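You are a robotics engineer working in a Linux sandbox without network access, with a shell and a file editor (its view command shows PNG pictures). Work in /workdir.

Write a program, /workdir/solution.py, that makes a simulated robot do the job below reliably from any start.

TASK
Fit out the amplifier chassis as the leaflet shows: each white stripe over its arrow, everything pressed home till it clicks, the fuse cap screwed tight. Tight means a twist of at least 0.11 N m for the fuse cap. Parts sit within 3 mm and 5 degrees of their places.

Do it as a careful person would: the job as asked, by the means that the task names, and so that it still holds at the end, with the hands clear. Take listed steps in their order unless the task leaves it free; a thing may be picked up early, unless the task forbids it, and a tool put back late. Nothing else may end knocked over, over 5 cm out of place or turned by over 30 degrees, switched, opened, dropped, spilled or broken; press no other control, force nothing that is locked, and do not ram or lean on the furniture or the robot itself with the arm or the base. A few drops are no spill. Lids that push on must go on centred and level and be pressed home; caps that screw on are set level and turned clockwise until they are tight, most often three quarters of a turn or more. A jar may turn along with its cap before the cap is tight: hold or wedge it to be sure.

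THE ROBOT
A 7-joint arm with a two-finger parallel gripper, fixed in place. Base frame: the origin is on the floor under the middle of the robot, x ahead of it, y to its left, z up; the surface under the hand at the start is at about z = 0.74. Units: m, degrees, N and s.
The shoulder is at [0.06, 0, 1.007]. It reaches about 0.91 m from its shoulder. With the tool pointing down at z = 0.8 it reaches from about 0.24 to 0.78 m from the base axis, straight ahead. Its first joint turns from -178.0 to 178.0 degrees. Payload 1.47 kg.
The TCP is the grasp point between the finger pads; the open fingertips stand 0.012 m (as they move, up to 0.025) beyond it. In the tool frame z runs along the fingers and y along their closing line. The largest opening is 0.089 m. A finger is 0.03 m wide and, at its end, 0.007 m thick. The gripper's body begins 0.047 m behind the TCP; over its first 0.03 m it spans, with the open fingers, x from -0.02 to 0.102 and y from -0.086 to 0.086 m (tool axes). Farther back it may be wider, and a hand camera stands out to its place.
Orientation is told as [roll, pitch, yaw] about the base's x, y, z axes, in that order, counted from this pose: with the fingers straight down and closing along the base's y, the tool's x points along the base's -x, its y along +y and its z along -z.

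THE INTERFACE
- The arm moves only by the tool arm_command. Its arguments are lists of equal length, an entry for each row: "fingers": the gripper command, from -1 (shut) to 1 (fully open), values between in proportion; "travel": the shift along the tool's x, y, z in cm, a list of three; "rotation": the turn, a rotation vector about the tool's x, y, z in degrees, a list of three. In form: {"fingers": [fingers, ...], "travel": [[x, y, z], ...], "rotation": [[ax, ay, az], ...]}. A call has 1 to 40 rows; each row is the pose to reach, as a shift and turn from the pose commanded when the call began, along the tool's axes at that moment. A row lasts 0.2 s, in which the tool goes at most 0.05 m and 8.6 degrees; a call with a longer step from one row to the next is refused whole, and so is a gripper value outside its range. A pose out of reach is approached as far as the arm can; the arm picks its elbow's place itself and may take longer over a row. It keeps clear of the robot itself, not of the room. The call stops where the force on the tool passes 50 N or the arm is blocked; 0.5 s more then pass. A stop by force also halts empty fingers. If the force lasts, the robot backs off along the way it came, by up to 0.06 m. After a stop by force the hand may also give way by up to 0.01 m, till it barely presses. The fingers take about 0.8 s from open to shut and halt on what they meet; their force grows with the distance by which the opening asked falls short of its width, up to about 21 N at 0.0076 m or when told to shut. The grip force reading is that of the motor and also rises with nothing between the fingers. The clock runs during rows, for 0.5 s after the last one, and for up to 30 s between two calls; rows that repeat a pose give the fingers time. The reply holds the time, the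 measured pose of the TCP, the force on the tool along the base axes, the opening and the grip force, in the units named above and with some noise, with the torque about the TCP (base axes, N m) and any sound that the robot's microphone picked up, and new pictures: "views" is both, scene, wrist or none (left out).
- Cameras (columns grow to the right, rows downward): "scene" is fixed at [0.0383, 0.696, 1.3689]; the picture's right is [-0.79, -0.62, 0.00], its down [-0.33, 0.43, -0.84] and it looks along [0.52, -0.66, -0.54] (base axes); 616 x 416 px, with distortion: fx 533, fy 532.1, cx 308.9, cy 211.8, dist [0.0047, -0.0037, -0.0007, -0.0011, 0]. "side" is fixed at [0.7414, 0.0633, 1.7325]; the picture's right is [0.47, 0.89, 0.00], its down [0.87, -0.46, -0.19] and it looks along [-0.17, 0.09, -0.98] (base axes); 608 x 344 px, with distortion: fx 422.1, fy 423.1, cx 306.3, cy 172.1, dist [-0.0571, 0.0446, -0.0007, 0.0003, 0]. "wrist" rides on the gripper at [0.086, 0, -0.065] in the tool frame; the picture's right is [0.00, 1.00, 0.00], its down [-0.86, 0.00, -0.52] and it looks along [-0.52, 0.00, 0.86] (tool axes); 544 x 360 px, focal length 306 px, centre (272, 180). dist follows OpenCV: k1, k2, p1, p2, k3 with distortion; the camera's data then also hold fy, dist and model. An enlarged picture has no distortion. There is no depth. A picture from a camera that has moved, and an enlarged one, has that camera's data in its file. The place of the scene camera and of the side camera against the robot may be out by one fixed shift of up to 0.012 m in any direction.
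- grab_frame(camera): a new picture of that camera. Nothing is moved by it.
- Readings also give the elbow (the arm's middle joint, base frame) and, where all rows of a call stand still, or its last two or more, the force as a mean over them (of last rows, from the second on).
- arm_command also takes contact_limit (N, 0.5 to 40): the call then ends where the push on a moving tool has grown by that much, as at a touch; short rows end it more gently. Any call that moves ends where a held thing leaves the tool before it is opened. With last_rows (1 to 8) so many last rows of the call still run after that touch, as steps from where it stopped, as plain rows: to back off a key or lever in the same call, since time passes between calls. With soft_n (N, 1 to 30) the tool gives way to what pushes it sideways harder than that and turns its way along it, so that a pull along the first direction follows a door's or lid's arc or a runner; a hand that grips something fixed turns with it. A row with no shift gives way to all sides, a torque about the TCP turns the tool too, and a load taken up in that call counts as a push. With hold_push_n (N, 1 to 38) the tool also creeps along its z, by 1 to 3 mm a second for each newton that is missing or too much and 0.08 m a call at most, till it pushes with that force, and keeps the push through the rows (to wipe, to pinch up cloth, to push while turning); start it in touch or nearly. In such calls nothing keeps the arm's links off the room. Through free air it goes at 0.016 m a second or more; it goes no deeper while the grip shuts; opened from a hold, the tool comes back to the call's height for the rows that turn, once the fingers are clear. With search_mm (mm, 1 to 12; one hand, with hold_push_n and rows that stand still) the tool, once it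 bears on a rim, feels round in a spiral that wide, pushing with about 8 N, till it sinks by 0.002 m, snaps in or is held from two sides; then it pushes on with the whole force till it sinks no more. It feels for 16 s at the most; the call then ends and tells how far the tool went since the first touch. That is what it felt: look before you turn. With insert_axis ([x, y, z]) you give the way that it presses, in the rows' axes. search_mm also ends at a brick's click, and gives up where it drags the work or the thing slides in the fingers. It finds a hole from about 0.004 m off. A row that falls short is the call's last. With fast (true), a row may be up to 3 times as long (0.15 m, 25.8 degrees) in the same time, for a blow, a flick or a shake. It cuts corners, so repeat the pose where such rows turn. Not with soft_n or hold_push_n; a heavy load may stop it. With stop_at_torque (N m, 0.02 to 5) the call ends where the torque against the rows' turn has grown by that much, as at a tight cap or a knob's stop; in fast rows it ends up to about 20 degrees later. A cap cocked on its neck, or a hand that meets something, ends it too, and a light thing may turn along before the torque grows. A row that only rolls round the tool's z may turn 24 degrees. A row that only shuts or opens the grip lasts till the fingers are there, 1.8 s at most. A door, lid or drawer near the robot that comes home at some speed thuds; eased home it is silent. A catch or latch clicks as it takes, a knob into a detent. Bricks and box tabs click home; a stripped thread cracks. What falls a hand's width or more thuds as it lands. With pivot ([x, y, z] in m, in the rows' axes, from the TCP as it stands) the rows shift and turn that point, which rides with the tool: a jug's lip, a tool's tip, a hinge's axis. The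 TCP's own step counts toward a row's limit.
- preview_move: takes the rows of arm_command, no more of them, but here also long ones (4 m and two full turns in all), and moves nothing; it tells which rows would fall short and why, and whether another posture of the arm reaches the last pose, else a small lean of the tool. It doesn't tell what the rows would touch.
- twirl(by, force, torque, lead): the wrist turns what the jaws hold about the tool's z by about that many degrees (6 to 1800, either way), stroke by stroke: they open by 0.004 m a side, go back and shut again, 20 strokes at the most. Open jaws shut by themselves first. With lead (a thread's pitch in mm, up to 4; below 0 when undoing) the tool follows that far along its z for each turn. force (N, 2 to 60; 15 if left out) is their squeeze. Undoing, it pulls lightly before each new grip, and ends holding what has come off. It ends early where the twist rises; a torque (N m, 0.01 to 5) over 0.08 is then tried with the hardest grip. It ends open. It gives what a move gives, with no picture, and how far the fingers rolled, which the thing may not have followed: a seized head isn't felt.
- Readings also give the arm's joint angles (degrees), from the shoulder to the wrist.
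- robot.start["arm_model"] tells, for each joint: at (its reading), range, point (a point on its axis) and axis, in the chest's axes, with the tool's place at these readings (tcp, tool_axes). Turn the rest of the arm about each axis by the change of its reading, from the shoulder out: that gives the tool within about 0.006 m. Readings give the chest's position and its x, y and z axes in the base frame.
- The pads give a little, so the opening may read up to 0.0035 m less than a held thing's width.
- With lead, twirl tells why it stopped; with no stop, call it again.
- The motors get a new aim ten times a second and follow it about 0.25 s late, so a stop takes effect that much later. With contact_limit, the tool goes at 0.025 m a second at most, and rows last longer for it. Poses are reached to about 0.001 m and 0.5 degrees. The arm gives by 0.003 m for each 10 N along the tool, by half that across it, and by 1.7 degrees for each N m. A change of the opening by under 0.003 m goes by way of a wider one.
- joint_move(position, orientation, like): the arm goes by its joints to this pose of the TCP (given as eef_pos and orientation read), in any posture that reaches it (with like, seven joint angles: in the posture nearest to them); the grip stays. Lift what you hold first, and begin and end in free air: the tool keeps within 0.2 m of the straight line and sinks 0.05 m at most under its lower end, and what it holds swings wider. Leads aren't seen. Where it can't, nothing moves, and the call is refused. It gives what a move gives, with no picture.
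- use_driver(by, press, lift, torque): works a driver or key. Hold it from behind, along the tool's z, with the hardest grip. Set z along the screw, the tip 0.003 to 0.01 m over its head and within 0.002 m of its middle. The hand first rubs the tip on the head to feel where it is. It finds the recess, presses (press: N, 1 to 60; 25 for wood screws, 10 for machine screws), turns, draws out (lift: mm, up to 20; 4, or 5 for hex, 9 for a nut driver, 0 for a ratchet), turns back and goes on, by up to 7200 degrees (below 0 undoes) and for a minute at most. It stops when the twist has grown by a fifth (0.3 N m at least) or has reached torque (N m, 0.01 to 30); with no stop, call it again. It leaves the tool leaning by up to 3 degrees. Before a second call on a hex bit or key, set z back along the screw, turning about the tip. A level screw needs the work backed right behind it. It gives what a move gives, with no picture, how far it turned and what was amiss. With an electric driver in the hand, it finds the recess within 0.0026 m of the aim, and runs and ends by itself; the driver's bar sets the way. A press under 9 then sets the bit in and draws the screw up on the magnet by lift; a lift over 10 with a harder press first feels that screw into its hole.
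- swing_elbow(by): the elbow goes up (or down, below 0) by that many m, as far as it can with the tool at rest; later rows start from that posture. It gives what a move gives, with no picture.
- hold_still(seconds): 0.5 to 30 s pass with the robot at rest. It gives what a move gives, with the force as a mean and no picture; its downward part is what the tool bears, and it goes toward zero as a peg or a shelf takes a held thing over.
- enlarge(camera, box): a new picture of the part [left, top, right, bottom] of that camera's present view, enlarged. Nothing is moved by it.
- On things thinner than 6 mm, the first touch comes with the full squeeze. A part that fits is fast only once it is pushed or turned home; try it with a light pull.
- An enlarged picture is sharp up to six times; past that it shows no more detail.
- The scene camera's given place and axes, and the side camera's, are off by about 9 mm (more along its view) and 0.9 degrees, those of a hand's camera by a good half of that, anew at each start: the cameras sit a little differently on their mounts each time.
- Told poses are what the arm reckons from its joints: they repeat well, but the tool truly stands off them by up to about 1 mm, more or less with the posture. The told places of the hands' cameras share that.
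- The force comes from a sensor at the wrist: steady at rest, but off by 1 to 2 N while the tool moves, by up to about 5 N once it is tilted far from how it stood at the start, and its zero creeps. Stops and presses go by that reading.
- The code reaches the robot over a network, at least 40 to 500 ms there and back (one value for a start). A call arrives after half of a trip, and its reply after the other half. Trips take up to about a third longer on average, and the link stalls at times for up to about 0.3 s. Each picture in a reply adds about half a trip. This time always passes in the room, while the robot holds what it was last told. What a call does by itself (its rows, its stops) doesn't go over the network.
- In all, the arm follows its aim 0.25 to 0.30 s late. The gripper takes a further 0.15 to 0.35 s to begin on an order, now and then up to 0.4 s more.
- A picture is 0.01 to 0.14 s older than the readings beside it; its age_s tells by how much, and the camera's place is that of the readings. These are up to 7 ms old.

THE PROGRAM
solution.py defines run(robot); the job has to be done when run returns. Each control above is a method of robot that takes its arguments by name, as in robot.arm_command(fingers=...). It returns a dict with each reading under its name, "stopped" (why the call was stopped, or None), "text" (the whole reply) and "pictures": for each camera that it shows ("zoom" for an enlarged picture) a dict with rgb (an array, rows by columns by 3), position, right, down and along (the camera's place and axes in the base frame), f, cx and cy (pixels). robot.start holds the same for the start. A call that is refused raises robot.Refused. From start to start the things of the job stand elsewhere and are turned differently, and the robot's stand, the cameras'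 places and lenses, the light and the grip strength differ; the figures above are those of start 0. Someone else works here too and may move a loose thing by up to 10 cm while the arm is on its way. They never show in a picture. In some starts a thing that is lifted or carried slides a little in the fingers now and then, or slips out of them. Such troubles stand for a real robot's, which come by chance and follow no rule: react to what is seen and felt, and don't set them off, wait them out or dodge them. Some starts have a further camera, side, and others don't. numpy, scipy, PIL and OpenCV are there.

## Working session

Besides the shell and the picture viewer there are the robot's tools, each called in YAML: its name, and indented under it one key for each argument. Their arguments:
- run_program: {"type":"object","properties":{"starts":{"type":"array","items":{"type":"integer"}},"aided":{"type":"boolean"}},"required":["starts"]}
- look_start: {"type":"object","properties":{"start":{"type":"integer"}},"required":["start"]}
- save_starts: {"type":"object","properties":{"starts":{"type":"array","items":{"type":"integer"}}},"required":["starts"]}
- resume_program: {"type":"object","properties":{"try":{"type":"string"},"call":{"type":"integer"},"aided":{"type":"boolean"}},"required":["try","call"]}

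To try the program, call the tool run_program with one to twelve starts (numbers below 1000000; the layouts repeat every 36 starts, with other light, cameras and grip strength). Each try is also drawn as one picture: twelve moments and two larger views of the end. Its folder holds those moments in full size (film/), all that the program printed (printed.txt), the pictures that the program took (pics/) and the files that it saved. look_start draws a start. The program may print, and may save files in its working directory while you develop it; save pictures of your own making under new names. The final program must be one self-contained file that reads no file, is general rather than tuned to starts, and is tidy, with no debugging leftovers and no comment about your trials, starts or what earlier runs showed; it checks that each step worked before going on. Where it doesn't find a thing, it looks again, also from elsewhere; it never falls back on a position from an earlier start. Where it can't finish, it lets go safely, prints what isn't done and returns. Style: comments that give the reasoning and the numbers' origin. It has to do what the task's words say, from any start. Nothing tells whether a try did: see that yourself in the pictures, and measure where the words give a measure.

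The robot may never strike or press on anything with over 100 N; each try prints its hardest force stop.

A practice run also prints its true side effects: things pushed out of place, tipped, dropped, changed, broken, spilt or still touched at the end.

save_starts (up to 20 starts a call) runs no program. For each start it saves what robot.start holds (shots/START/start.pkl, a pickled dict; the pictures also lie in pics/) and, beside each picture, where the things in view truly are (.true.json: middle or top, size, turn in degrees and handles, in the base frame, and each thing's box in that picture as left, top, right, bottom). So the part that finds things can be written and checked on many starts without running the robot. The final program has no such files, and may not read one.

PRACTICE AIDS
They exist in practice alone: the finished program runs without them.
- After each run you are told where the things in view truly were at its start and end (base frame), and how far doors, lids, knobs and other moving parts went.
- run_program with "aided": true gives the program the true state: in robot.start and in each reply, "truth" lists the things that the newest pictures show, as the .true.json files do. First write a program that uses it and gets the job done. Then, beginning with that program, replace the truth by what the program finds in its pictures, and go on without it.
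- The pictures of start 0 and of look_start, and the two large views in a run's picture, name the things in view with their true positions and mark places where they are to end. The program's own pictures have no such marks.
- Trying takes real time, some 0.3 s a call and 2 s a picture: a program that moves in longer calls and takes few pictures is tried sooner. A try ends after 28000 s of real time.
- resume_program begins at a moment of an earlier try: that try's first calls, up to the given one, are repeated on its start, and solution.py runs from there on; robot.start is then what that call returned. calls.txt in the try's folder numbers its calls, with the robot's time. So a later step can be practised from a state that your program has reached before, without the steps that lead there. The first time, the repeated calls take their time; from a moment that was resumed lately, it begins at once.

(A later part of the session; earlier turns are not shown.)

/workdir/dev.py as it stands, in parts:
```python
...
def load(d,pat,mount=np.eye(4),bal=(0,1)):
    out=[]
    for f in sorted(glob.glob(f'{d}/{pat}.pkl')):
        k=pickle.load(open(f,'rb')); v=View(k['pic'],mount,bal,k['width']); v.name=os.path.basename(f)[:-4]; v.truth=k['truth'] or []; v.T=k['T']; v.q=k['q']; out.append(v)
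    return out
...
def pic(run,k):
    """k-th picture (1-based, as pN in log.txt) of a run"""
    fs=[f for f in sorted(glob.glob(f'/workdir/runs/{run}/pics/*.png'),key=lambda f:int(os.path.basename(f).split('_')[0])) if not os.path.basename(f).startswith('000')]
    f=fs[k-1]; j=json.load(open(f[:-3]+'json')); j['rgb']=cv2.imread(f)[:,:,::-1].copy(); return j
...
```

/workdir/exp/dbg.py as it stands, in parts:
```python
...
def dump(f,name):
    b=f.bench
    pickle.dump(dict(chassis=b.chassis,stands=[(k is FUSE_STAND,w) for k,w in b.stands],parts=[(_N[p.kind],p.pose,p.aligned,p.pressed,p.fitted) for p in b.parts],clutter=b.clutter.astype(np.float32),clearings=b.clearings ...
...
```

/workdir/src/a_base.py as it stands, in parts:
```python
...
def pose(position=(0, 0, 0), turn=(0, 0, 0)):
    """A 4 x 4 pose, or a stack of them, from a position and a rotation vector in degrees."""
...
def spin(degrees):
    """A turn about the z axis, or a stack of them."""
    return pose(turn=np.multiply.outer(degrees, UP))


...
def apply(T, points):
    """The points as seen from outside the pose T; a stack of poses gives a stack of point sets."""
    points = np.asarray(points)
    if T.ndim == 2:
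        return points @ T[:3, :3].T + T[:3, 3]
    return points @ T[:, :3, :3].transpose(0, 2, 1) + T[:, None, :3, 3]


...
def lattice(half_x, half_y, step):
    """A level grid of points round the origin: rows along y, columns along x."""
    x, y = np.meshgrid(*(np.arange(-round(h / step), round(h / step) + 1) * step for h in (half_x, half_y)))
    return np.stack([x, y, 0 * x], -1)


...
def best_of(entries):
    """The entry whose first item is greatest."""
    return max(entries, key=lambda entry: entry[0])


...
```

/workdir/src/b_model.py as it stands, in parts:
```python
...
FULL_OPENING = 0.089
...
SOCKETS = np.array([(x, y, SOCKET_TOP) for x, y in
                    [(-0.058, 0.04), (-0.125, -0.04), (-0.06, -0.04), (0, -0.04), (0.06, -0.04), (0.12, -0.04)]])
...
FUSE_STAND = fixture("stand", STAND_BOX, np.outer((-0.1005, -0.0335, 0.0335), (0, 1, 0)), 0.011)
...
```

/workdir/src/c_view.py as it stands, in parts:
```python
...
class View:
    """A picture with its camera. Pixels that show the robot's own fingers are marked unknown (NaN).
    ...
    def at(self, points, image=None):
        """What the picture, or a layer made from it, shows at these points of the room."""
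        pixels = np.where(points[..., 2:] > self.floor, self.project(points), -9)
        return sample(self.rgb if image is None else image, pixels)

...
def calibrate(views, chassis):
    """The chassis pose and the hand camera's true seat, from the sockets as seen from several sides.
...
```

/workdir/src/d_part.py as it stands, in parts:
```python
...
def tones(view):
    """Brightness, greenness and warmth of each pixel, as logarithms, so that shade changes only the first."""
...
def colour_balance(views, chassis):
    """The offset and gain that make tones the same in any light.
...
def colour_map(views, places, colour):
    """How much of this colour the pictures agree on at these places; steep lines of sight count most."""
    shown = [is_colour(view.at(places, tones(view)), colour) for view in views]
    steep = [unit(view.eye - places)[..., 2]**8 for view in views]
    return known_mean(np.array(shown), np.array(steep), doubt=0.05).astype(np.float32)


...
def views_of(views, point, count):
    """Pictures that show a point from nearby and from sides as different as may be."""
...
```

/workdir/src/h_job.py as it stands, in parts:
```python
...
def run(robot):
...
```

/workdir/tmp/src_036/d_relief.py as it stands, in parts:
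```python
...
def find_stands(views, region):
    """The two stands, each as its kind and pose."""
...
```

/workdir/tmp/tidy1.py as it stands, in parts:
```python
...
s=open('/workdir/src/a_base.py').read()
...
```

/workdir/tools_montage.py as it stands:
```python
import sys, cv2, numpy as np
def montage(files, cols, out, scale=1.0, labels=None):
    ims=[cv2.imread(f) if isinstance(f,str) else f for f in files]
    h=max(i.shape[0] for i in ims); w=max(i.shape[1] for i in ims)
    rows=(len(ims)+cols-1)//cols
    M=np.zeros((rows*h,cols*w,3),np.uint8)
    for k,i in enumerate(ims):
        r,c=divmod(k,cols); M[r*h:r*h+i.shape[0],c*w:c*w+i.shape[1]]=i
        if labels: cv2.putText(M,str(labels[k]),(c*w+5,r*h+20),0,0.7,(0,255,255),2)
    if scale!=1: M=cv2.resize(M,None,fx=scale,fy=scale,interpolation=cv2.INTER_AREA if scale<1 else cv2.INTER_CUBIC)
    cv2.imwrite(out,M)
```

run_program:
  starts: [1200,1201,1202,1203,1204,1205,1206,1207,1208,1209,1210,1211]
  aided: false

```text
start 1200: the program ran to its end; ended at 1179 s after 440 calls; force stops 0; side effects: none; picture: runs/037_start1200/film.png
truly, at the start (base frame, m): amplifier chassis middle [0.533, 0.062, 0.798], turned -88.0 degrees; fuse middle [0.338, 0.303, 0.759], turned 103.0 degrees; short valve middle [0.368, -0.075, 0.776], turned 136.0 degrees; short valve middle [0.686, 0.326, 0.776], turned -68.0 degrees; tall valve middle [0.326, 0.213, 0.756], turned -120.0 degrees; tall valve middle [0.527, -0.18, 0.791], turned -99.0 degrees; rectifier valve middle [0.315, 0.389, 0.756], turned 17.0 degrees; capacitor can middle [0.302, 0.108, 0.757], turned 51.0 degrees; valve shield middle [0.395, 0.012, 0.779], turned -140.0 degrees; fuse cap middle [0.389, 0.114, 0.752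], turned -100.0 degrees; blue power lead middle [0.395, 0.481, 0.742]; valve stand middle [0.435, 0.325, 0.749], turned -77.0 degrees; red patch lead middle [0.377, 0.592, 0.743]; blue power plug middle [0.508, 0.455, 0.746], turned -90.0 degrees; blue power plug middle [0.508, 0.507, 0.746], turned -90.0 degrees; red patch plug middle [0.503, 0.566, 0.747], turned -90.0 degrees
truly, at the end (base frame, m): amplifier chassis middle [0.533, 0.062, 0.798], turned -88.0 degrees; short valve middle [0.5, 0.121, 0.835], turned -88.0 degrees; short valve middle [0.498, 0.186, 0.835], turned -87.0 degrees; tall valve middle [0.504, 0.001, 0.846], turned -88.0 degrees; tall valve middle [0.502, 0.061, 0.846], turned -88.0 degrees; rectifier valve middle [0.506, -0.059, 0.841], turned -87.0 degrees; capacitor can middle [0.58, 0.122, 0.842], turned -88.0 degrees; valve shield middle [0.498, 0.186, 0.837], turned -108.0 degrees; fuse cap middle [0.578, 0.189, 0.823], turned -118.0 degrees; valve stand middle [0.437, -0.179, 0.749], turned -91.0 degrees; leaflet middle [0.762, 0.042, 0.873], turned -96.0 degrees
the tall valve was not between the fingers

start 1201: the program ran to its end; ended at 985 s after 383 calls; force stops 0; side effects: none; picture: runs/037_start1201/film.png
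truly, at the start (base frame, m): amplifier chassis middle [0.515, -0.198, 0.798], turned -94.0 degrees; fuse middle [0.379, 0.072, 0.759], turned 87.0 degrees; short valve middle [0.336, -0.216, 0.776], turned -62.0 degrees; short valve middle [0.334, -0.005, 0.776], turned -100.0 degrees; tall valve middle [0.356, 0.136, 0.756], turned -94.0 degrees; tall valve middle [0.518, -0.524, 0.756], turned 175.0 degrees; rectifier valve middle [0.355, -0.129, 0.756], turned -66.0 degrees; capacitor can middle [0.267, -0.491, 0.757], turned 156.0 degrees; valve shield middle [0.346, -0.297, 0.779], turned -65.0 degrees; fuse cap middle [0.356, -0.052, 0.752], turned 8.0 degrees; valve stand middle [0.44, -0.42, 0.749], turned -96.0 degrees
truly, at the end (base frame, m): amplifier chassis middle [0.515, -0.198, 0.798], turned -94.0 degrees; short valve middle [0.492, -0.071, 0.835], turned -94.0 degrees; short valve middle [0.488, -0.136, 0.835], turned -94.0 degrees; tall valve middle [0.48, -0.256, 0.846], turned -94.0 degrees; tall valve middle [0.484, -0.196, 0.846], turned -94.0 degrees; rectifier valve middle [0.477, -0.316, 0.841], turned -94.0 degrees; capacitor can middle [0.568, -0.143, 0.842], turned -94.0 degrees; valve shield middle [0.492, -0.071, 0.837], turned 155.0 degrees; fuse cap middle [0.572, -0.076, 0.823], turned -176.0 degrees; valve stand middle [0.44, -0.42, 0.749], turned -96.0 degrees; leaflet middle [0.734, -0.197, 0.873], turned -89.0 degrees

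start 1202: the program ran to its end; ended at 995 s after 371 calls; force stops 0; side effects: none; picture: runs/037_start1202/film.png
truly, at the start (base frame, m): amplifier chassis middle [0.504, 0.346, 0.798], turned -44.0 degrees; fuse middle [0.212, 0.393, 0.759], turned 136.0 degrees; short valve middle [0.465, 0.033, 0.776], turned 77.0 degrees; short valve middle [0.25, 0.563, 0.776], turned -117.0 degrees; tall valve middle [0.242, 0.324, 0.756], turned 115.0 degrees; tall valve middle [0.742, 0.204, 0.756], turned 16.0 degrees; rectifier valve middle [0.119, 0.424, 0.756], turned 62.0 degrees; capacitor can middle [0.272, 0.231, 0.757], turned -14.0 degrees; valve shield middle [0.458, 0.149, 0.779], turned 28.0 degrees; fuse cap middle [0.416, 0.192, 0.752], turned 84.0 degrees; valve stand middle [0.588, 0.129, 0.749], turned -45.0 degrees; leaflet middle [0.644, 0.543, 0.873], turned -38.0 degrees; valve stand middle [0.281, 0.465, 0.749], turned -44.0 degrees
truly, at the end (base frame, m): amplifier chassis middle [0.504, 0.346, 0.798], turned -44.0 degrees; short valve middle [0.393, 0.41, 0.835], turned -44.0 degrees; short valve middle [0.439, 0.365, 0.835], turned -44.0 degrees; tall valve middle [0.483, 0.324, 0.846], turned -44.0 degrees; tall valve middle [0.526, 0.282, 0.846], turned -44.0 degrees; rectifier valve middle [0.569, 0.241, 0.841], turned -46.0 degrees; capacitor can middle [0.496, 0.422, 0.842], turned -44.0 degrees; valve shield middle [0.393, 0.41, 0.837], turned -45.0 degrees; fuse cap middle [0.448, 0.468, 0.823], turned 168.0 degrees; valve stand middle [0.588, 0.128, 0.749], turned -45.0 degrees; leaflet middle [0.644, 0.543, 0.873], turned -38.0 degrees

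start 1203: the program ran to its end; ended at 1118 s after 406 calls; force stops 0; side effects: none; picture: runs/037_start1203/film.png
truly, at the start (base frame, m): amplifier chassis middle [0.426, 0.424, 0.798], turned -46.0 degrees; short valve middle [0.398, 0.239, 0.776], turned 123.0 degrees; short valve middle [0.025, 0.481, 0.776], turned 169.0 degrees; tall valve middle [0.153, 0.616, 0.756], turned 57.0 degrees; tall valve middle [0.664, 0.323, 0.756], turned -176.0 degrees; rectifier valve middle [0.083, 0.549, 0.756], turned -40.0 degrees; capacitor can middle [0.311, 0.218, 0.757], turned 48.0 degrees; valve shield middle [0.363, 0.295, 0.779], turned -16.0 degrees; fuse cap middle [0.239, 0.401, 0.752], turned -120.0 degrees; valve stand middle [0.518, 0.199, 0.749], turned -45.0 degrees
truly, at the end (base frame, m): amplifier chassis middle [0.426, 0.424, 0.798], turned -46.0 degrees; short valve middle [0.317, 0.493, 0.835], turned -46.0 degrees; short valve middle [0.362, 0.446, 0.835], turned -46.0 degrees; tall valve middle [0.404, 0.403, 0.846], turned -46.0 degrees; tall valve middle [0.445, 0.36, 0.846], turned -46.0 degrees; rectifier valve middle [0.486, 0.316, 0.841], turned -47.0 degrees; capacitor can middle [0.422, 0.5, 0.842], turned -47.0 degrees; valve shield middle [0.317, 0.493, 0.837], turned -152.0 degrees; fuse cap middle [0.375, 0.549, 0.823], turned 112.0 degrees; valve stand middle [0.518, 0.199, 0.749], turned -45.0 degrees; leaflet middle [0.543, 0.655, 0.873], turned -50.0 degrees; valve stand middle [0.186, 0.501, 0.749], turned -48.0 degrees

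start 1204: the program ran to its end; ended at 1068 s after 421 calls; force stops 0; side effects: none; picture: runs/037_start1204/film.png
truly, at the start (base frame, m): amplifier chassis middle [0.565, 0.181, 0.798], turned -90.0 degrees; fuse middle [0.462, 0.388, 0.759], turned 88.0 degrees; short valve middle [0.7, 0.077, 0.776], turned 151.0 degrees; short valve middle [0.766, 0.459, 0.776], turned -160.0 degrees; tall valve middle [0.722, 0.185, 0.756], turned 164.0 degrees; tall valve middle [0.719, -0.028, 0.756], turned -101.0 degrees; rectifier valve middle [0.449, 0.472, 0.756], turned -53.0 degrees; capacitor can middle [0.742, -0.146, 0.757], turned -163.0 degrees; valve shield middle [0.427, 0.044, 0.779], turned 120.0 degrees; fuse cap middle [0.444, 0.297, 0.752], turned 138.0 degrees; valve stand middle [0.522, -0.077, 0.749], turned -84.0 degrees
truly, at the end (base frame, m): amplifier chassis middle [0.565, 0.181, 0.798], turned -90.0 degrees; short valve middle [0.534, 0.306, 0.835], turned -90.0 degrees; short valve middle [0.534, 0.241, 0.835], turned -90.0 degrees; tall valve middle [0.534, 0.181, 0.846], turned -90.0 degrees; tall valve middle [0.534, 0.121, 0.846], turned -90.0 degrees; rectifier valve middle [0.534, 0.061, 0.841], turned -90.0 degrees; capacitor can middle [0.614, 0.239, 0.842], turned -90.0 degrees; valve shield middle [0.534, 0.306, 0.837], turned 150.0 degrees; fuse cap middle [0.614, 0.306, 0.823], turned 114.0 degrees; valve stand middle [0.522, -0.075, 0.749], turned -83.0 degrees; leaflet middle [0.884, 0.118, 0.873], turned -92.0 degrees; valve stand middle [0.562, 0.385, 0.749], turned -92.0 degrees

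start 1205: the program ran to its end; ended at 1499 s after 514 calls; force stops 0; side effects: none; picture: runs/037_start1205/film.png
truly, at the start (base frame, m): amplifier chassis middle [0.394, 0.398, 0.798], turned -45.0 degrees; fuse middle [0.149, 0.584, 0.759], turned 122.0 degrees; short valve middle [0.617, 0.22, 0.776], turned -37.0 degrees; short valve middle [0.158, 0.432, 0.776], turned -115.0 degrees; tall valve middle [0.508, 0.46, 0.756], turned -120.0 degrees; tall valve middle [0.551, 0.094, 0.756], turned -130.0 degrees; rectifier valve middle [0.286, 0.298, 0.756], turned -98.0 degrees; capacitor can middle [0.426, 0.05, 0.757], turned 74.0 degrees; valve shield middle [0.326, 0.215, 0.779], turned -144.0 degrees; fuse cap middle [0.231, 0.26, 0.752], turned -77.0 degrees; valve stand middle [0.518, 0.199, 0.749], turned -45.0 degrees; leaflet middle [0.606, 0.573, 0.873], turned -42.0 degrees
truly, at the end (base frame, m): amplifier chassis middle [0.394, 0.397, 0.798], turned -42.0 degrees; short valve middle [0.329, 0.414, 0.835], turned -42.0 degrees; short valve middle [0.281, 0.458, 0.835], turned -43.0 degrees; tall valve middle [0.374, 0.374, 0.846], turned -42.0 degrees; tall valve middle [0.418, 0.334, 0.846], turned -42.0 degrees; rectifier valve middle [0.462, 0.293, 0.841], turned -43.0 degrees; capacitor can middle [0.385, 0.472, 0.842], turned -43.0 degrees; valve shield middle [0.281, 0.458, 0.837], turned 84.0 degrees; fuse cap middle [0.335, 0.517, 0.823], turned -165.0 degrees; valve stand middle [0.234, 0.637, 0.749], turned -58.0 degrees; leaflet middle [0.606, 0.573, 0.873], turned -42.0 degrees; blue power plug middle [0.108, 0.681, 0.746], turned -45.0 degrees; valve stand middle [0.517, 0.199, 0.749], turned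 -45.0 degrees

start 1206: the program ran to its end; ended at 1416 s after 603 calls; force stops 0; side effects: none; picture: runs/037_start1206/film.png
truly, at the start (base frame, m): amplifier chassis middle [0.571, 0.29, 0.798], turned -42.0 degrees; fuse middle [0.314, 0.356, 0.759], turned 131.0 degrees; short valve middle [0.555, 0.078, 0.776], turned -50.0 degrees; short valve middle [0.413, 0.145, 0.776], turned 19.0 degrees; tall valve middle [0.355, 0.245, 0.756], turned -134.0 degrees; tall valve middle [0.808, 0.205, 0.756], turned -137.0 degrees; rectifier valve middle [0.406, 0.559, 0.756], turned -44.0 degrees; capacitor can middle [0.483, 0.176, 0.757], turned -115.0 degrees; valve shield middle [0.481, 0.066, 0.779], turned 124.0 degrees; fuse cap middle [0.318, 0.453, 0.752], turned -12.0 degrees; valve stand middle [0.694, 0.093, 0.749], turned -45.0 degrees; valve stand middle [0.389, 0.422, 0.749], turned -49.0 degrees
truly, at the end (base frame, m): amplifier chassis middle [0.57, 0.286, 0.798], turned -40.0 degrees; short valve middle [0.454, 0.341, 0.835], turned -39.0 degrees; short valve middle [0.504, 0.3, 0.835], turned -40.0 degrees; tall valve middle [0.597, 0.224, 0.846], turned -39.0 degrees; tall valve middle [0.551, 0.262, 0.846], turned -40.0 degrees; rectifier valve middle [0.643, 0.186, 0.841], turned -39.0 degrees; capacitor can middle [0.557, 0.361, 0.842], turned -39.0 degrees; valve shield middle [0.454, 0.341, 0.837], turned -6.0 degrees; fuse cap middle [0.505, 0.403, 0.823], turned 75.0 degrees; valve stand middle [0.389, 0.422, 0.749], turned -49.0 degrees; leaflet middle [0.707, 0.487, 0.873], turned -44.0 degrees; blue power plug middle [0.285, 0.575, 0.746], turned -45.0 degrees; blue power lead middle [0.187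, 0.514, 0.742]
the tall valve slipped out of the fingers
the tall valve slipped out of the fingers

start 1207: the program ran to its end; ended at 1121 s after 476 calls; force stops 0; side effects: none; picture: runs/037_start1207/film.png
truly, at the start (base frame, m): amplifier chassis middle [0.633, 0.168, 0.798], turned -83.0 degrees; fuse middle [0.459, 0.387, 0.759], turned 90.0 degrees; short valve middle [0.391, -0.108, 0.776], turned -91.0 degrees; short valve middle [0.485, 0.47, 0.776], turned 169.0 degrees; tall valve middle [0.45, 0.297, 0.756], turned 46.0 degrees; tall valve middle [0.441, 0.011, 0.756], turned -63.0 degrees; rectifier valve middle [0.474, 0.162, 0.756], turned -16.0 degrees; capacitor can middle [0.521, -0.126, 0.757], turned -92.0 degrees; valve shield middle [0.399, 0.083, 0.779], turned -172.0 degrees; fuse cap middle [0.598, 0.455, 0.752], turned 172.0 degrees; valve stand middle [0.557, -0.075, 0.749], turned -90.0 degrees
truly, at the end (base frame, m): amplifier chassis middle [0.633, 0.168, 0.798], turned -83.0 degrees; short valve middle [0.588, 0.288, 0.835], turned -83.0 degrees; short valve middle [0.596, 0.224, 0.835], turned -84.0 degrees; tall valve middle [0.603, 0.164, 0.846], turned -83.0 degrees; tall valve middle [0.609, 0.105, 0.846], turned -83.0 degrees; rectifier valve middle [0.616, 0.045, 0.841], turned -83.0 degrees; capacitor can middle [0.675, 0.231, 0.842], turned -83.0 degrees; valve shield middle [0.588, 0.288, 0.837], turned -136.0 degrees; fuse cap middle [0.668, 0.298, 0.823], turned -145.0 degrees; valve stand middle [0.557, -0.075, 0.749], turned -90.0 degrees; leaflet middle [0.906, 0.111, 0.873], turned -90.0 degrees; valve stand middle [0.56, 0.387, 0.749], turned -90.0 degrees
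the tall valve was not between the fingers

start 1208: the program ran to its end; ended at 1268 s after 538 calls; force stops 0; side effects: none; picture: runs/037_start1208/film.png
truly, at the start (base frame, m): amplifier chassis middle [0.472, 0.409, 0.798], turned -43.0 degrees; fuse middle [0.195, 0.451, 0.759], turned 135.0 degrees; short valve middle [0.447, 0.187, 0.776], turned -155.0 degrees; short valve middle [0.232, 0.333, 0.776], turned -153.0 degrees; tall valve middle [0.337, 0.593, 0.791], turned -20.0 degrees; tall valve middle [0.68, 0.377, 0.756], turned -163.0 degrees; rectifier valve middle [0.204, 0.591, 0.756], turned -34.0 degrees; capacitor can middle [0.732, 0.292, 0.757], turned 140.0 degrees; valve shield middle [0.325, 0.303, 0.779], turned -97.0 degrees; fuse cap middle [0.406, 0.618, 0.752], turned 18.0 degrees; valve stand middle [0.266, 0.522, 0.749], turned -45.0 degrees; blue power lead middle [0.081, 0.62, 0.742]
truly, at the end (base frame, m): amplifier chassis middle [0.472, 0.409, 0.798], turned -43.0 degrees; short valve middle [0.36, 0.472, 0.835], turned -44.0 degrees; short valve middle [0.407, 0.428, 0.835], turned -43.0 degrees; tall valve middle [0.451, 0.386, 0.846], turned -43.0 degrees; tall valve middle [0.494, 0.345, 0.846], turned -44.0 degrees; rectifier valve middle [0.538, 0.304, 0.841], turned -44.0 degrees; capacitor can middle [0.463, 0.484, 0.842], turned -43.0 degrees; valve shield middle [0.36, 0.472, 0.837], turned 129.0 degrees; fuse cap middle [0.415, 0.53, 0.823], turned 105.0 degrees; valve stand middle [0.588, 0.2, 0.749], turned -45.0 degrees; leaflet middle [0.665, 0.627, 0.873], turned -50.0 degrees; valve stand middle [0.266, 0.522, 0.749], turned -45.0 degrees
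the fuse is not where it was thought to be
the capacitor has moved

start 1209: the program ran to its end; ended at 945 s after 376 calls; force stops 0; side effects: none; picture: runs/037_start1209/film.png
truly, at the start (base frame, m): amplifier chassis middle [0.24, -0.539, 0.798], turned -130.0 degrees; fuse middle [0.278, -0.256, 0.759], turned 47.0 degrees; short valve middle [0.077, -0.319, 0.776], turned -39.0 degrees; short valve middle [0.211, -0.286, 0.776], turned -32.0 degrees; tall valve middle [0.088, -0.417, 0.756], turned -50.0 degrees; tall valve middle [-0.105, -0.5, 0.756], turned 122.0 degrees; rectifier valve middle [0.513, -0.373, 0.756], turned -121.0 degrees; capacitor can middle [0.007, -0.394, 0.757], turned -34.0 degrees; valve shield middle [0.166, -0.356, 0.779], turned -21.0 degrees; fuse cap middle [0.126, -0.279, 0.752], turned -153.0 degrees; valve stand middle [0.023, -0.624, 0.749], turned -135.0 degrees
truly, at the end (base frame, m): amplifier chassis middle [0.24, -0.539, 0.798], turned -130.0 degrees; short valve middle [0.296, -0.423, 0.835], turned -127.0 degrees; short valve middle [0.254, -0.473, 0.835], turned -129.0 degrees; tall valve middle [0.216, -0.519, 0.846], turned -130.0 degrees; tall valve middle [0.177, -0.565, 0.846], turned -129.0 degrees; rectifier valve middle [0.139, -0.611, 0.841], turned -127.0 degrees; capacitor can middle [0.314, -0.526, 0.842], turned -130.0 degrees; valve shield middle [0.296, -0.423, 0.837], turned -30.0 degrees; fuse cap middle [0.357, -0.474, 0.823], turned 158.0 degrees; valve stand middle [0.022, -0.623, 0.749], turned -135.0 degrees; leaflet middle [0.442, -0.709, 0.873], turned -136.0 degrees; red t-shirt middle [-0.192, -0.888, 0.742], its own corners (two of the hem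, then the upper outer ends) [[-0.474, -0.934, 0.742], [-0.238, -1.17, 0.742], [0.067, -0.984, 0.741], [-0.289, -0.628, 0.743]], the middle of its top edge [-0.049, -0.745, 0.742], 100% lying open

start 1210: the program ran to its end; ended at 1172 s after 466 calls; force stops 0; side effects: none; picture: runs/037_start1210/film.png
truly, at the start (base frame, m): amplifier chassis middle [0.472, 0.432, 0.798], turned -47.0 degrees; fuse middle [0.226, 0.486, 0.759], turned 142.0 degrees; short valve middle [0.459, 0.202, 0.776], turned 62.0 degrees; short valve middle [0.175, 0.4, 0.776], turned 65.0 degrees; tall valve middle [0.264, 0.363, 0.756], turned 160.0 degrees; tall valve middle [0.753, 0.372, 0.756], turned 45.0 degrees; rectifier valve middle [0.328, 0.269, 0.756], turned 174.0 degrees; capacitor can middle [0.772, 0.244, 0.757], turned -67.0 degrees; valve shield middle [0.405, 0.147, 0.779], turned -39.0 degrees; fuse cap middle [0.256, 0.639, 0.752], turned -43.0 degrees; valve stand middle [0.588, 0.199, 0.749], turned -45.0 degrees
truly, at the end (base frame, m): amplifier chassis middle [0.472, 0.432, 0.798], turned -47.0 degrees; short valve middle [0.408, 0.455, 0.835], turned -47.0 degrees; short valve middle [0.364, 0.502, 0.835], turned -47.0 degrees; tall valve middle [0.49, 0.367, 0.846], turned -47.0 degrees; tall valve middle [0.449, 0.411, 0.846], turned -47.0 degrees; rectifier valve middle [0.53, 0.323, 0.841], turned -47.0 degrees; capacitor can middle [0.468, 0.507, 0.842], turned -47.0 degrees; valve shield middle [0.364, 0.502, 0.837], turned 33.0 degrees; fuse cap middle [0.423, 0.557, 0.823], turned -38.0 degrees; valve stand middle [0.588, 0.199, 0.749], turned -45.0 degrees; leaflet middle [0.654, 0.601, 0.873], turned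 -40.0 degrees; valve stand middle [0.287, 0.565, 0.749], turned -38.0 degrees
the rectifier was not between the fingers

start 1211: the program ran to its end; ended at 1052 s after 393 calls; force stops 0; side effects: none; picture: runs/037_start1211/film.png
truly, at the start (base frame, m): amplifier chassis middle [0.562, 0.401, 0.798], turned -46.0 degrees; fuse middle [0.266, 0.451, 0.759], turned 135.0 degrees; short valve middle [0.494, 0.285, 0.776], turned 21.0 degrees; short valve middle [0.359, 0.294, 0.776], turned 97.0 degrees; tall valve middle [0.172, 0.507, 0.756], turned 7.0 degrees; tall valve middle [0.824, 0.289, 0.756], turned 15.0 degrees; rectifier valve middle [0.293, 0.364, 0.756], turned -44.0 degrees; capacitor can middle [0.538, 0.199, 0.757], turned -71.0 degrees; valve shield middle [0.407, 0.21, 0.779], turned -96.0 degrees; fuse cap middle [0.312, 0.605, 0.752], turned -51.0 degrees; valve stand middle [0.659, 0.199, 0.749], turned -45.0 degrees
truly, at the end (base frame, m): amplifier chassis middle [0.562, 0.401, 0.798], turned -46.0 degrees; short valve middle [0.453, 0.47, 0.835], turned -46.0 degrees; short valve middle [0.498, 0.423, 0.835], turned -46.0 degrees; tall valve middle [0.581, 0.336, 0.846], turned -46.0 degrees; tall valve middle [0.539, 0.38, 0.846], turned -46.0 degrees; rectifier valve middle [0.622, 0.293, 0.841], turned -47.0 degrees; capacitor can middle [0.557, 0.477, 0.842], turned -46.0 degrees; valve shield middle [0.453, 0.47, 0.837], turned 173.0 degrees; fuse cap middle [0.511, 0.525, 0.823], turned 172.0 degrees; valve stand middle [0.659, 0.199, 0.749], turned -45.0 degrees; leaflet middle [0.682, 0.573, 0.873], turned -46.0 degrees
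```

View /workdir/runs/037_start1208/film.png

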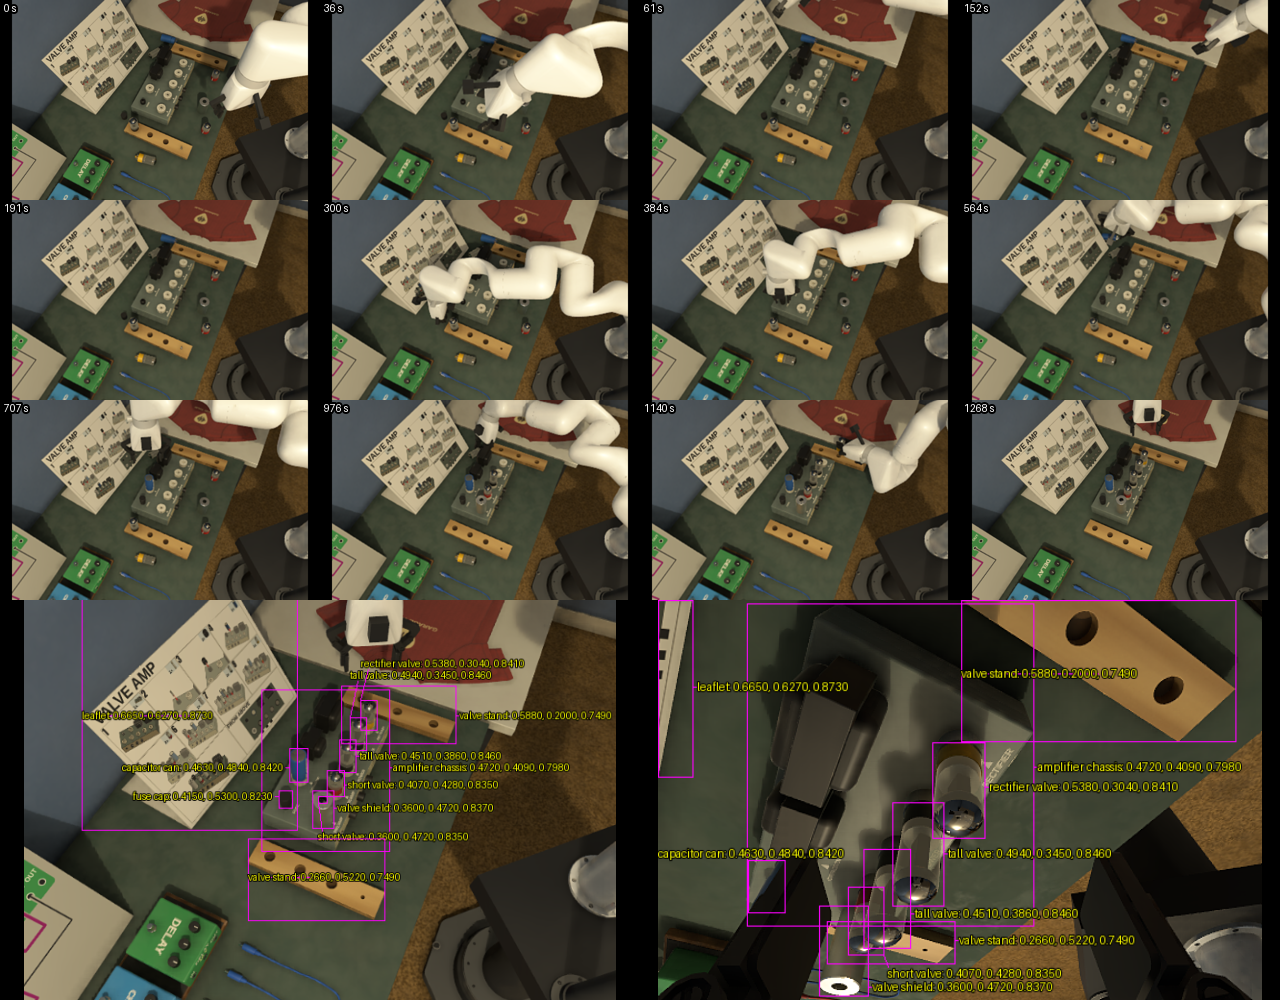

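```bash
cd /workdir; ls runs/037_start1208/ runs/037_start1208/film; ls runs/037_start1208/pics | grep png | sed -n 28,80p | tr '\n' ' '; head -c 600 runs/037_start1208/calls.txt; for d in runs/037_*; do echo -n "$(grep -c twirl $d/calls.txt) "; done
```

```text
runs/037_start1208/:
calls.txt
film
film.png
pics
printed.txt
solution.py

runs/037_start1208/film:
00_0s.png
01_36s.png
02_61s.png
03_152s.png
04_191s.png
05_300s.png
06_384s.png
07_564s.png
08_707s.png
09_976s.png
10_1140s.png
11_1268s.png
065_wrist.png 067_wrist.png 069_wrist.png 072_zoom.png 074_zoom.png 077_zoom.png 080_zoom.png 082_zoom.png 086_wrist.png 088_wrist.png 090_wrist.png 093_wrist.png 095_wrist.png 097_wrist.png 099_wrist.png 102_wrist.png 104_wrist.png 106_wrist.png 108_wrist.png 111_wrist.png 113_wrist.png 115_wrist.png 117_wrist.png 120_wrist.png 122_wrist.png 124_wrist.png 126_wrist.png 129_wrist.png 131_wrist.png 133_wrist.png 135_wrist.png 137_wrist.png 140_wrist.png 142_wrist.png 144_wrist.png 147_zoom.png 149_zoom.png 151_zoom.png 159_wrist.png 167_zoom.png 169_zoom.png 172_zoom.png 174_zoom.png 176_zoom.png 184_wrist.png 192_zoom.png 194_zoom.png 196_zoom.png 223_zoom.png 225_zoom.png 227_zoom.png 229_wrist.png 232_wrist.png 1 2.7 s arm_command
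2 6.3 s arm_command
3 7.5 s joint_move
4 11.6 s arm_command
5 12.7 s swing_elbow
6 12.8 s grab_frame
7 15.0 s arm_command
8 15.1 s grab_frame
9 17.3 s arm_command
10 17.4 s grab_frame
11 19.5 s arm_command
12 19.7 s grab_frame
13 21.8 s arm_command
14 21.9 s grab_frame
15 24.1 s arm_command
16 24.2 s grab_frame
17 26.4 s arm_command
18 26.5 s grab_frame
19 28.6 s arm_command
20 28.8 s grab_frame
21 30.7 s arm_command
22 30.8 s grab_frame
23 33.6 s arm_command
24 33.7 s grab_frame
25 35.8 s arm_command
26 35.9 s grab_frame
27 38.1 s arm_command
28 38.2 s grab_frame
29 40.4 s8 8 8 8 8 8 8 8 8 8 8 8 
```

```bash
cd /workdir && python - <<'E'
import cv2,numpy as np
d='runs/037_start1208/pics/'
n=['080_zoom','082_zoom','147_zoom','149_zoom','167_zoom','169_zoom']
ims=[cv2.resize(cv2.imread(d+x+'.png'),(408,270)) for x in n]
for im,x in zip(ims,n): cv2.putText(im,x,(5,20),0,.6,(0,255,255),2)
cv2.imwrite('tmp/m.png',np.vstack([np.hstack(ims[:3]),np.hstack(ims[3:])]))
E
```

```text
(no output)
```

View /workdir/tmp/m.png

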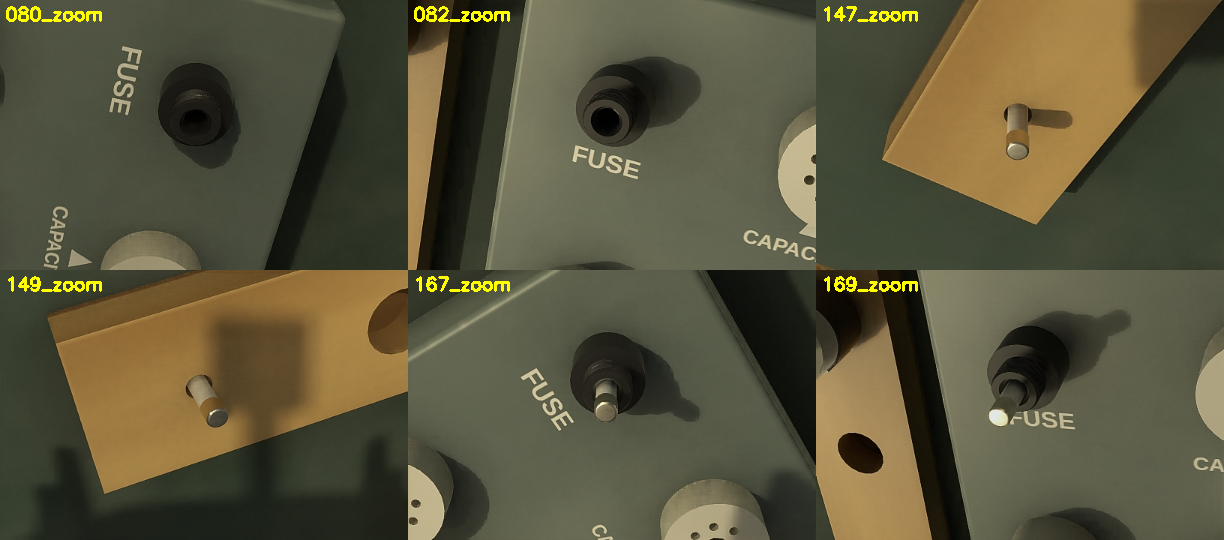

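```bash
cd /workdir && cat dev.py | head -50; cat runs/037_start1208/pics/006_wrist.json | head -c 700
```

```text
import glob,pickle,sys,os,time,json,importlib
import numpy as np,cv2
np.set_printoptions(precision=4,suppress=True,linewidth=200)
src=''.join(open(f).read() for f in sorted(glob.glob('/workdir/src/*.py')))
open('/workdir/sol.py','w').write(src)
from sol import *
import sol,truth
from tools_montage import montage
RUNS={int(d.split('start')[1]):d for d in sorted(glob.glob('/workdir/runs/009_*')+glob.glob('/workdir/runs/01[01]_*')) if os.path.exists(d+'/cal2.pkl')}
def load(d,pat,mount=np.eye(4),bal=(0,1)):
    out=[]
    for f in sorted(glob.glob(f'{d}/{pat}.pkl')):
        k=pickle.load(open(f,'rb')); v=View(k['pic'],mount,bal,k['width']); v.name=os.path.basename(f)[:-4]; v.truth=k['truth'] or []; v.T=k['T']; v.q=k['q']; out.append(v)
    return out
def alltruth(views):
    T={}
    for v in views:
        for t in v.truth:
            if 'centre' in t: T[(t['name'],round(t['centre'][0],2),round(t['centre'][1],2))]=t
    return list(T.values())
def bgr(v,g=0.7): return (255*(np.nan_to_num(v.rgb,nan=0)[:,:,::-1]/255)**g).astype(np.uint8).copy()
KINDS={'fuse':FUSE,'fuse cap':CAP,'capacitor can':CAPACITOR,'short valve':SHORT,'tall valve':TALL,'rectifier valve':RECTIFIER,'valve shield':SHIELD}
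def drawpart(im,v,kind,P,col=(0,0,255),s=1):
    pts,_=outline(v,kind,P,0.002)
    for u in v.project(apply(P,pts)): cv2.circle(im,tuple((((u+.5)*s-.5)*16).astype(int).tolist()),10,col,-1,cv2.LINE_AA,4)
    return im
RUNS2={int(d.split('start')[1]):d for d in sorted(glob.glob('/workdir/runs/015_*'))}
def prep(d):
    """views (calibrated, balanced), chassis, truth list"""
    f='/workdir/tmp/prep_%s.pkl'%os.path.basename(d)
    if not os.path.exists(f):
        V=load(d,'s??'); C=load(d,'cal?')
        ch=max((spot_chassis(v) for v in V[len(V)//2-1:len(V)//2+2]+[V[len(V)//6]]),key=lambda e:e[0])[1]
        ch,X,n=calibrate(V+C,ch); pickle.dump((ch,X,colour_balance(V+C,ch)),open(f,'wb'))
    ch,X,bal=pickle.load(open(f,'rb')); V=load(d,'s??',X,bal)
    return V,ch,alltruth(V)
def pic(run,k):
    """k-th picture (1-based, as pN in log.txt) of a run"""
    fs=[f for f in sorted(glob.glob(f'/workdir/runs/{run}/pics/*.png'),key=lambda f:int(os.path.basename(f).split('_')[0])) if not os.path.basename(f).startswith('000')]
    f=fs[k-1]; j=json.load(open(f[:-3]+'json')); j['rgb']=cv2.imread(f)[:,:,::-1].copy(); return j
def state(run,n=None):
    fs=sorted(glob.glob(f'/workdir/runs/{run}/state*.pkl'),key=lambda f:int(f.split('state')[-1][:-4]))
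    return pickle.load(open(fs[0] if n is None else [f for f in fs if int(f.split('state')[-1][:-4])<=n][-1],'rb'))
def vw(run,k,opening=None):
    st=state(run); return View(pic(run,k),st['mount'],st['balance'],opening)
def show(ims,cols=2,scale=1,out='/workdir/tmp/m.png'):
    ims=[cv2.resize(bgr(i) if isinstance(i,View) else i,None,fx=scale,fy=scale,interpolation=cv2.INTER_AREA) for i in ims]
    h=max(i.shape[0] for i in ims); w=max(i.shape[1] for i in ims); M=np.zeros((h*((len(ims)-1)//cols+1),w*cols,3),np.uint8)
    for k,i in enumerate(ims): M[k//cols*h:k//cols*h+i.shape[0],k%cols*w:k%cols*w+i.shape[1]]=i
    cv2.imwrite(out,M)cat: runs/037_start1208/pics/006_wrist.json: No such file or directory
```

```bash
cd /workdir && cat >> dev.py <<'E'

def survey_raw(run):
    """first survey of an unaided run, from its saved pictures"""
    f='/workdir/tmp/raw_%s.pkl'%run
    V=[View(pic(run,k),opening=FULL_OPENING) for k in range(1,28)]
    if not os.path.exists(f):
        C=[View(pic(run,k),opening=FULL_OPENING) for k in range(28,31)]
        ch=best_of(map(spot_chassis,V))[1]; turned=ch@pose(2*SOCKETS[3]*(1,1,0))@spin(180)
        ch=max((calibrate(V,g) for g in (ch,turned)),key=lambda f:f[2])[0]
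        ch,X,n=calibrate(V+C,ch); pickle.dump((ch,X,colour_balance(V+C,ch),n),open(f,'wb'))
    ch,X,bal,n=pickle.load(open(f,'rb'))
    return [View(pic(run,k),X,bal,FULL_OPENING) for k in range(1,28)],ch,n
E
cat > t_stand.py <<'E'
from dev import *
def one(run):
    V,ch,n=survey_raw(run); region=lattice(0.48,0.48,0.004)+ch[:3,3]*(1,1,0); log=[]; fp=sol.fit_part
    def f(*a):
        r=fp(*a); log.append((r[1],r[0][:2,3])); return r
    sol.fit_part=f; S=find_stands(V,region); sol.fit_part=fp
    return run[-4:]+' n%d '%n+' | '.join('%s '%(log[i][1]*1e3).round()+' '.join('%.2f'%x[0] for x in log[i:i+3]) for i in range(0,len(log),3))+' -> '+''.join('F' if k is FUSE_STAND else 'P' for k,w in S)
if __name__=='__main__':
    cv2.setNumThreads(1)
    from multiprocessing import Pool
    runs=[os.path.basename(d) for a in sys.argv[1:] for d in sorted(glob.glob('runs/%s*'%a))]
    for r in Pool(2).imap(one,runs): print(r)
E
python t_stand.py 037
```

```text
1200 n61 [436. 325.] 0.75 0.85 0.81 | [ 438. -179.] 0.86 0.76 0.77 | [  63. -417.] 0.22 0.22 0.22 | [ 170. -416.] 0.23 0.22 0.23 -> FP
1201 n63 [479.  65.] 0.81 0.92 0.89 | [ 440. -421.] 0.92 0.77 0.78 | [227. 214.] 0.47 0.46 0.47 | [228. 281.] 0.00 0.00 0.00 -> FP
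1202 n71 [587. 129.] 0.89 0.77 0.77 | [279. 464.] 0.78 0.87 0.84 | [ 425. -100.] 0.21 0.21 0.22 | [100. 282.] 0.29 0.29 0.29 -> PF
1203 n60 [186. 502.] 0.82 0.93 0.88 | [518. 200.] 0.94 0.81 0.81 | [ 22. 358.] 0.32 0.29 0.32 -> PF
1204 n62 [522. -75.] 0.63 0.56 0.57 | [563. 386.] 0.52 0.56 0.54 | [ 215. -280.] 0.22 0.21 0.21 | [ 215. -280.] 0.22 0.22 0.22 -> PF
1205 n43 [233. 636.] 0.63 0.69 0.67 | [517. 200.] 0.75 0.66 0.66 | [ -5. 386.] 0.27 0.27 0.27 | [383. -77.] 0.22 0.22 0.22 -> PF
1206 n80 [694.  94.] 0.92 0.80 0.79 | [388. 423.] 0.75 0.85 0.81 | [169. 285.] 0.33 0.32 0.32 | [436.  16.] 0.30 0.30 0.30 -> PF
1207 n65 [557. -74.] 0.88 0.76 0.76 | [558. 387.] 0.75 0.84 0.80 | [320. 477.] 0.25 0.25 0.25 | [320. 280.] 0.29 0.28 0.28 -> PF
1208 n61 [588. 200.] 0.94 0.80 0.80 | [266. 523.] 0.81 0.89 0.88 | [ 73. 382.] 0.33 0.33 0.33 | [379.  75.] 0.41 0.41 0.40 -> PF
1209 n81 [ 351. -324.] 0.75 0.83 0.81 | [  22. -624.] 0.85 0.73 0.73 | [-190. -133.] 0.20 0.21 0.21 -> FP
1210 n100 [286. 566.] 0.77 0.88 0.85 | [588. 200.] 0.91 0.76 0.78 | [ 70. 382.] 0.23 0.23 0.23 | [378.  75.] 0.36 0.37 0.36 -> PF
1211 n83 [336. 522.] 0.80 0.91 0.87 | [658. 200.] 0.92 0.79 0.78 | [289. 235.] 0.41 0.41 0.41 | [164. 359.] 0.37 0.37 0.36 -> FP
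```

```bash
cd /workdir && ./px <<'E'
from dev import *
rows=[]
for run in ['037_start1208','037_start1204','037_start1200','037_start1205']:
    V,ch,n=survey_raw(run); region=lattice(0.48,0.48,0.004)+ch[:3,3]*(1,1,0)
    for k,w in find_stands(V,region):
        P=apply(w@spin(90),lattice(0.14,0.035,0.001).reshape(-1,3)).reshape(71,281,3)
        wood=colour_map(V,P,'wood')
        near=views_of(V,w[:3,3],8)
        L=np.array([v.at(P,tones(v))[...,0] for v in near]); C=np.array([v.at(P) for v in near])
        med=np.nan_to_num(np.nanmedian(C,0))
        Lm=np.nan_to_num(np.nanmedian(L,0))
        im=np.hstack([med[...,::-1],np.dstack([wood*255]*3),np.dstack([np.clip(Lm*120+120,0,255)]*3)]).astype(np.uint8)
        cv2.putText(im,run[-4:]+('F' if k is FUSE_STAND else 'P'),(2,10),0,.35,(0,255,255),1); rows.append(im)
cv2.imwrite('tmp/m.png',cv2.resize(np.vstack(rows),None,fx=1.4,fy=1.4))
E
```

```text
(no output)
```

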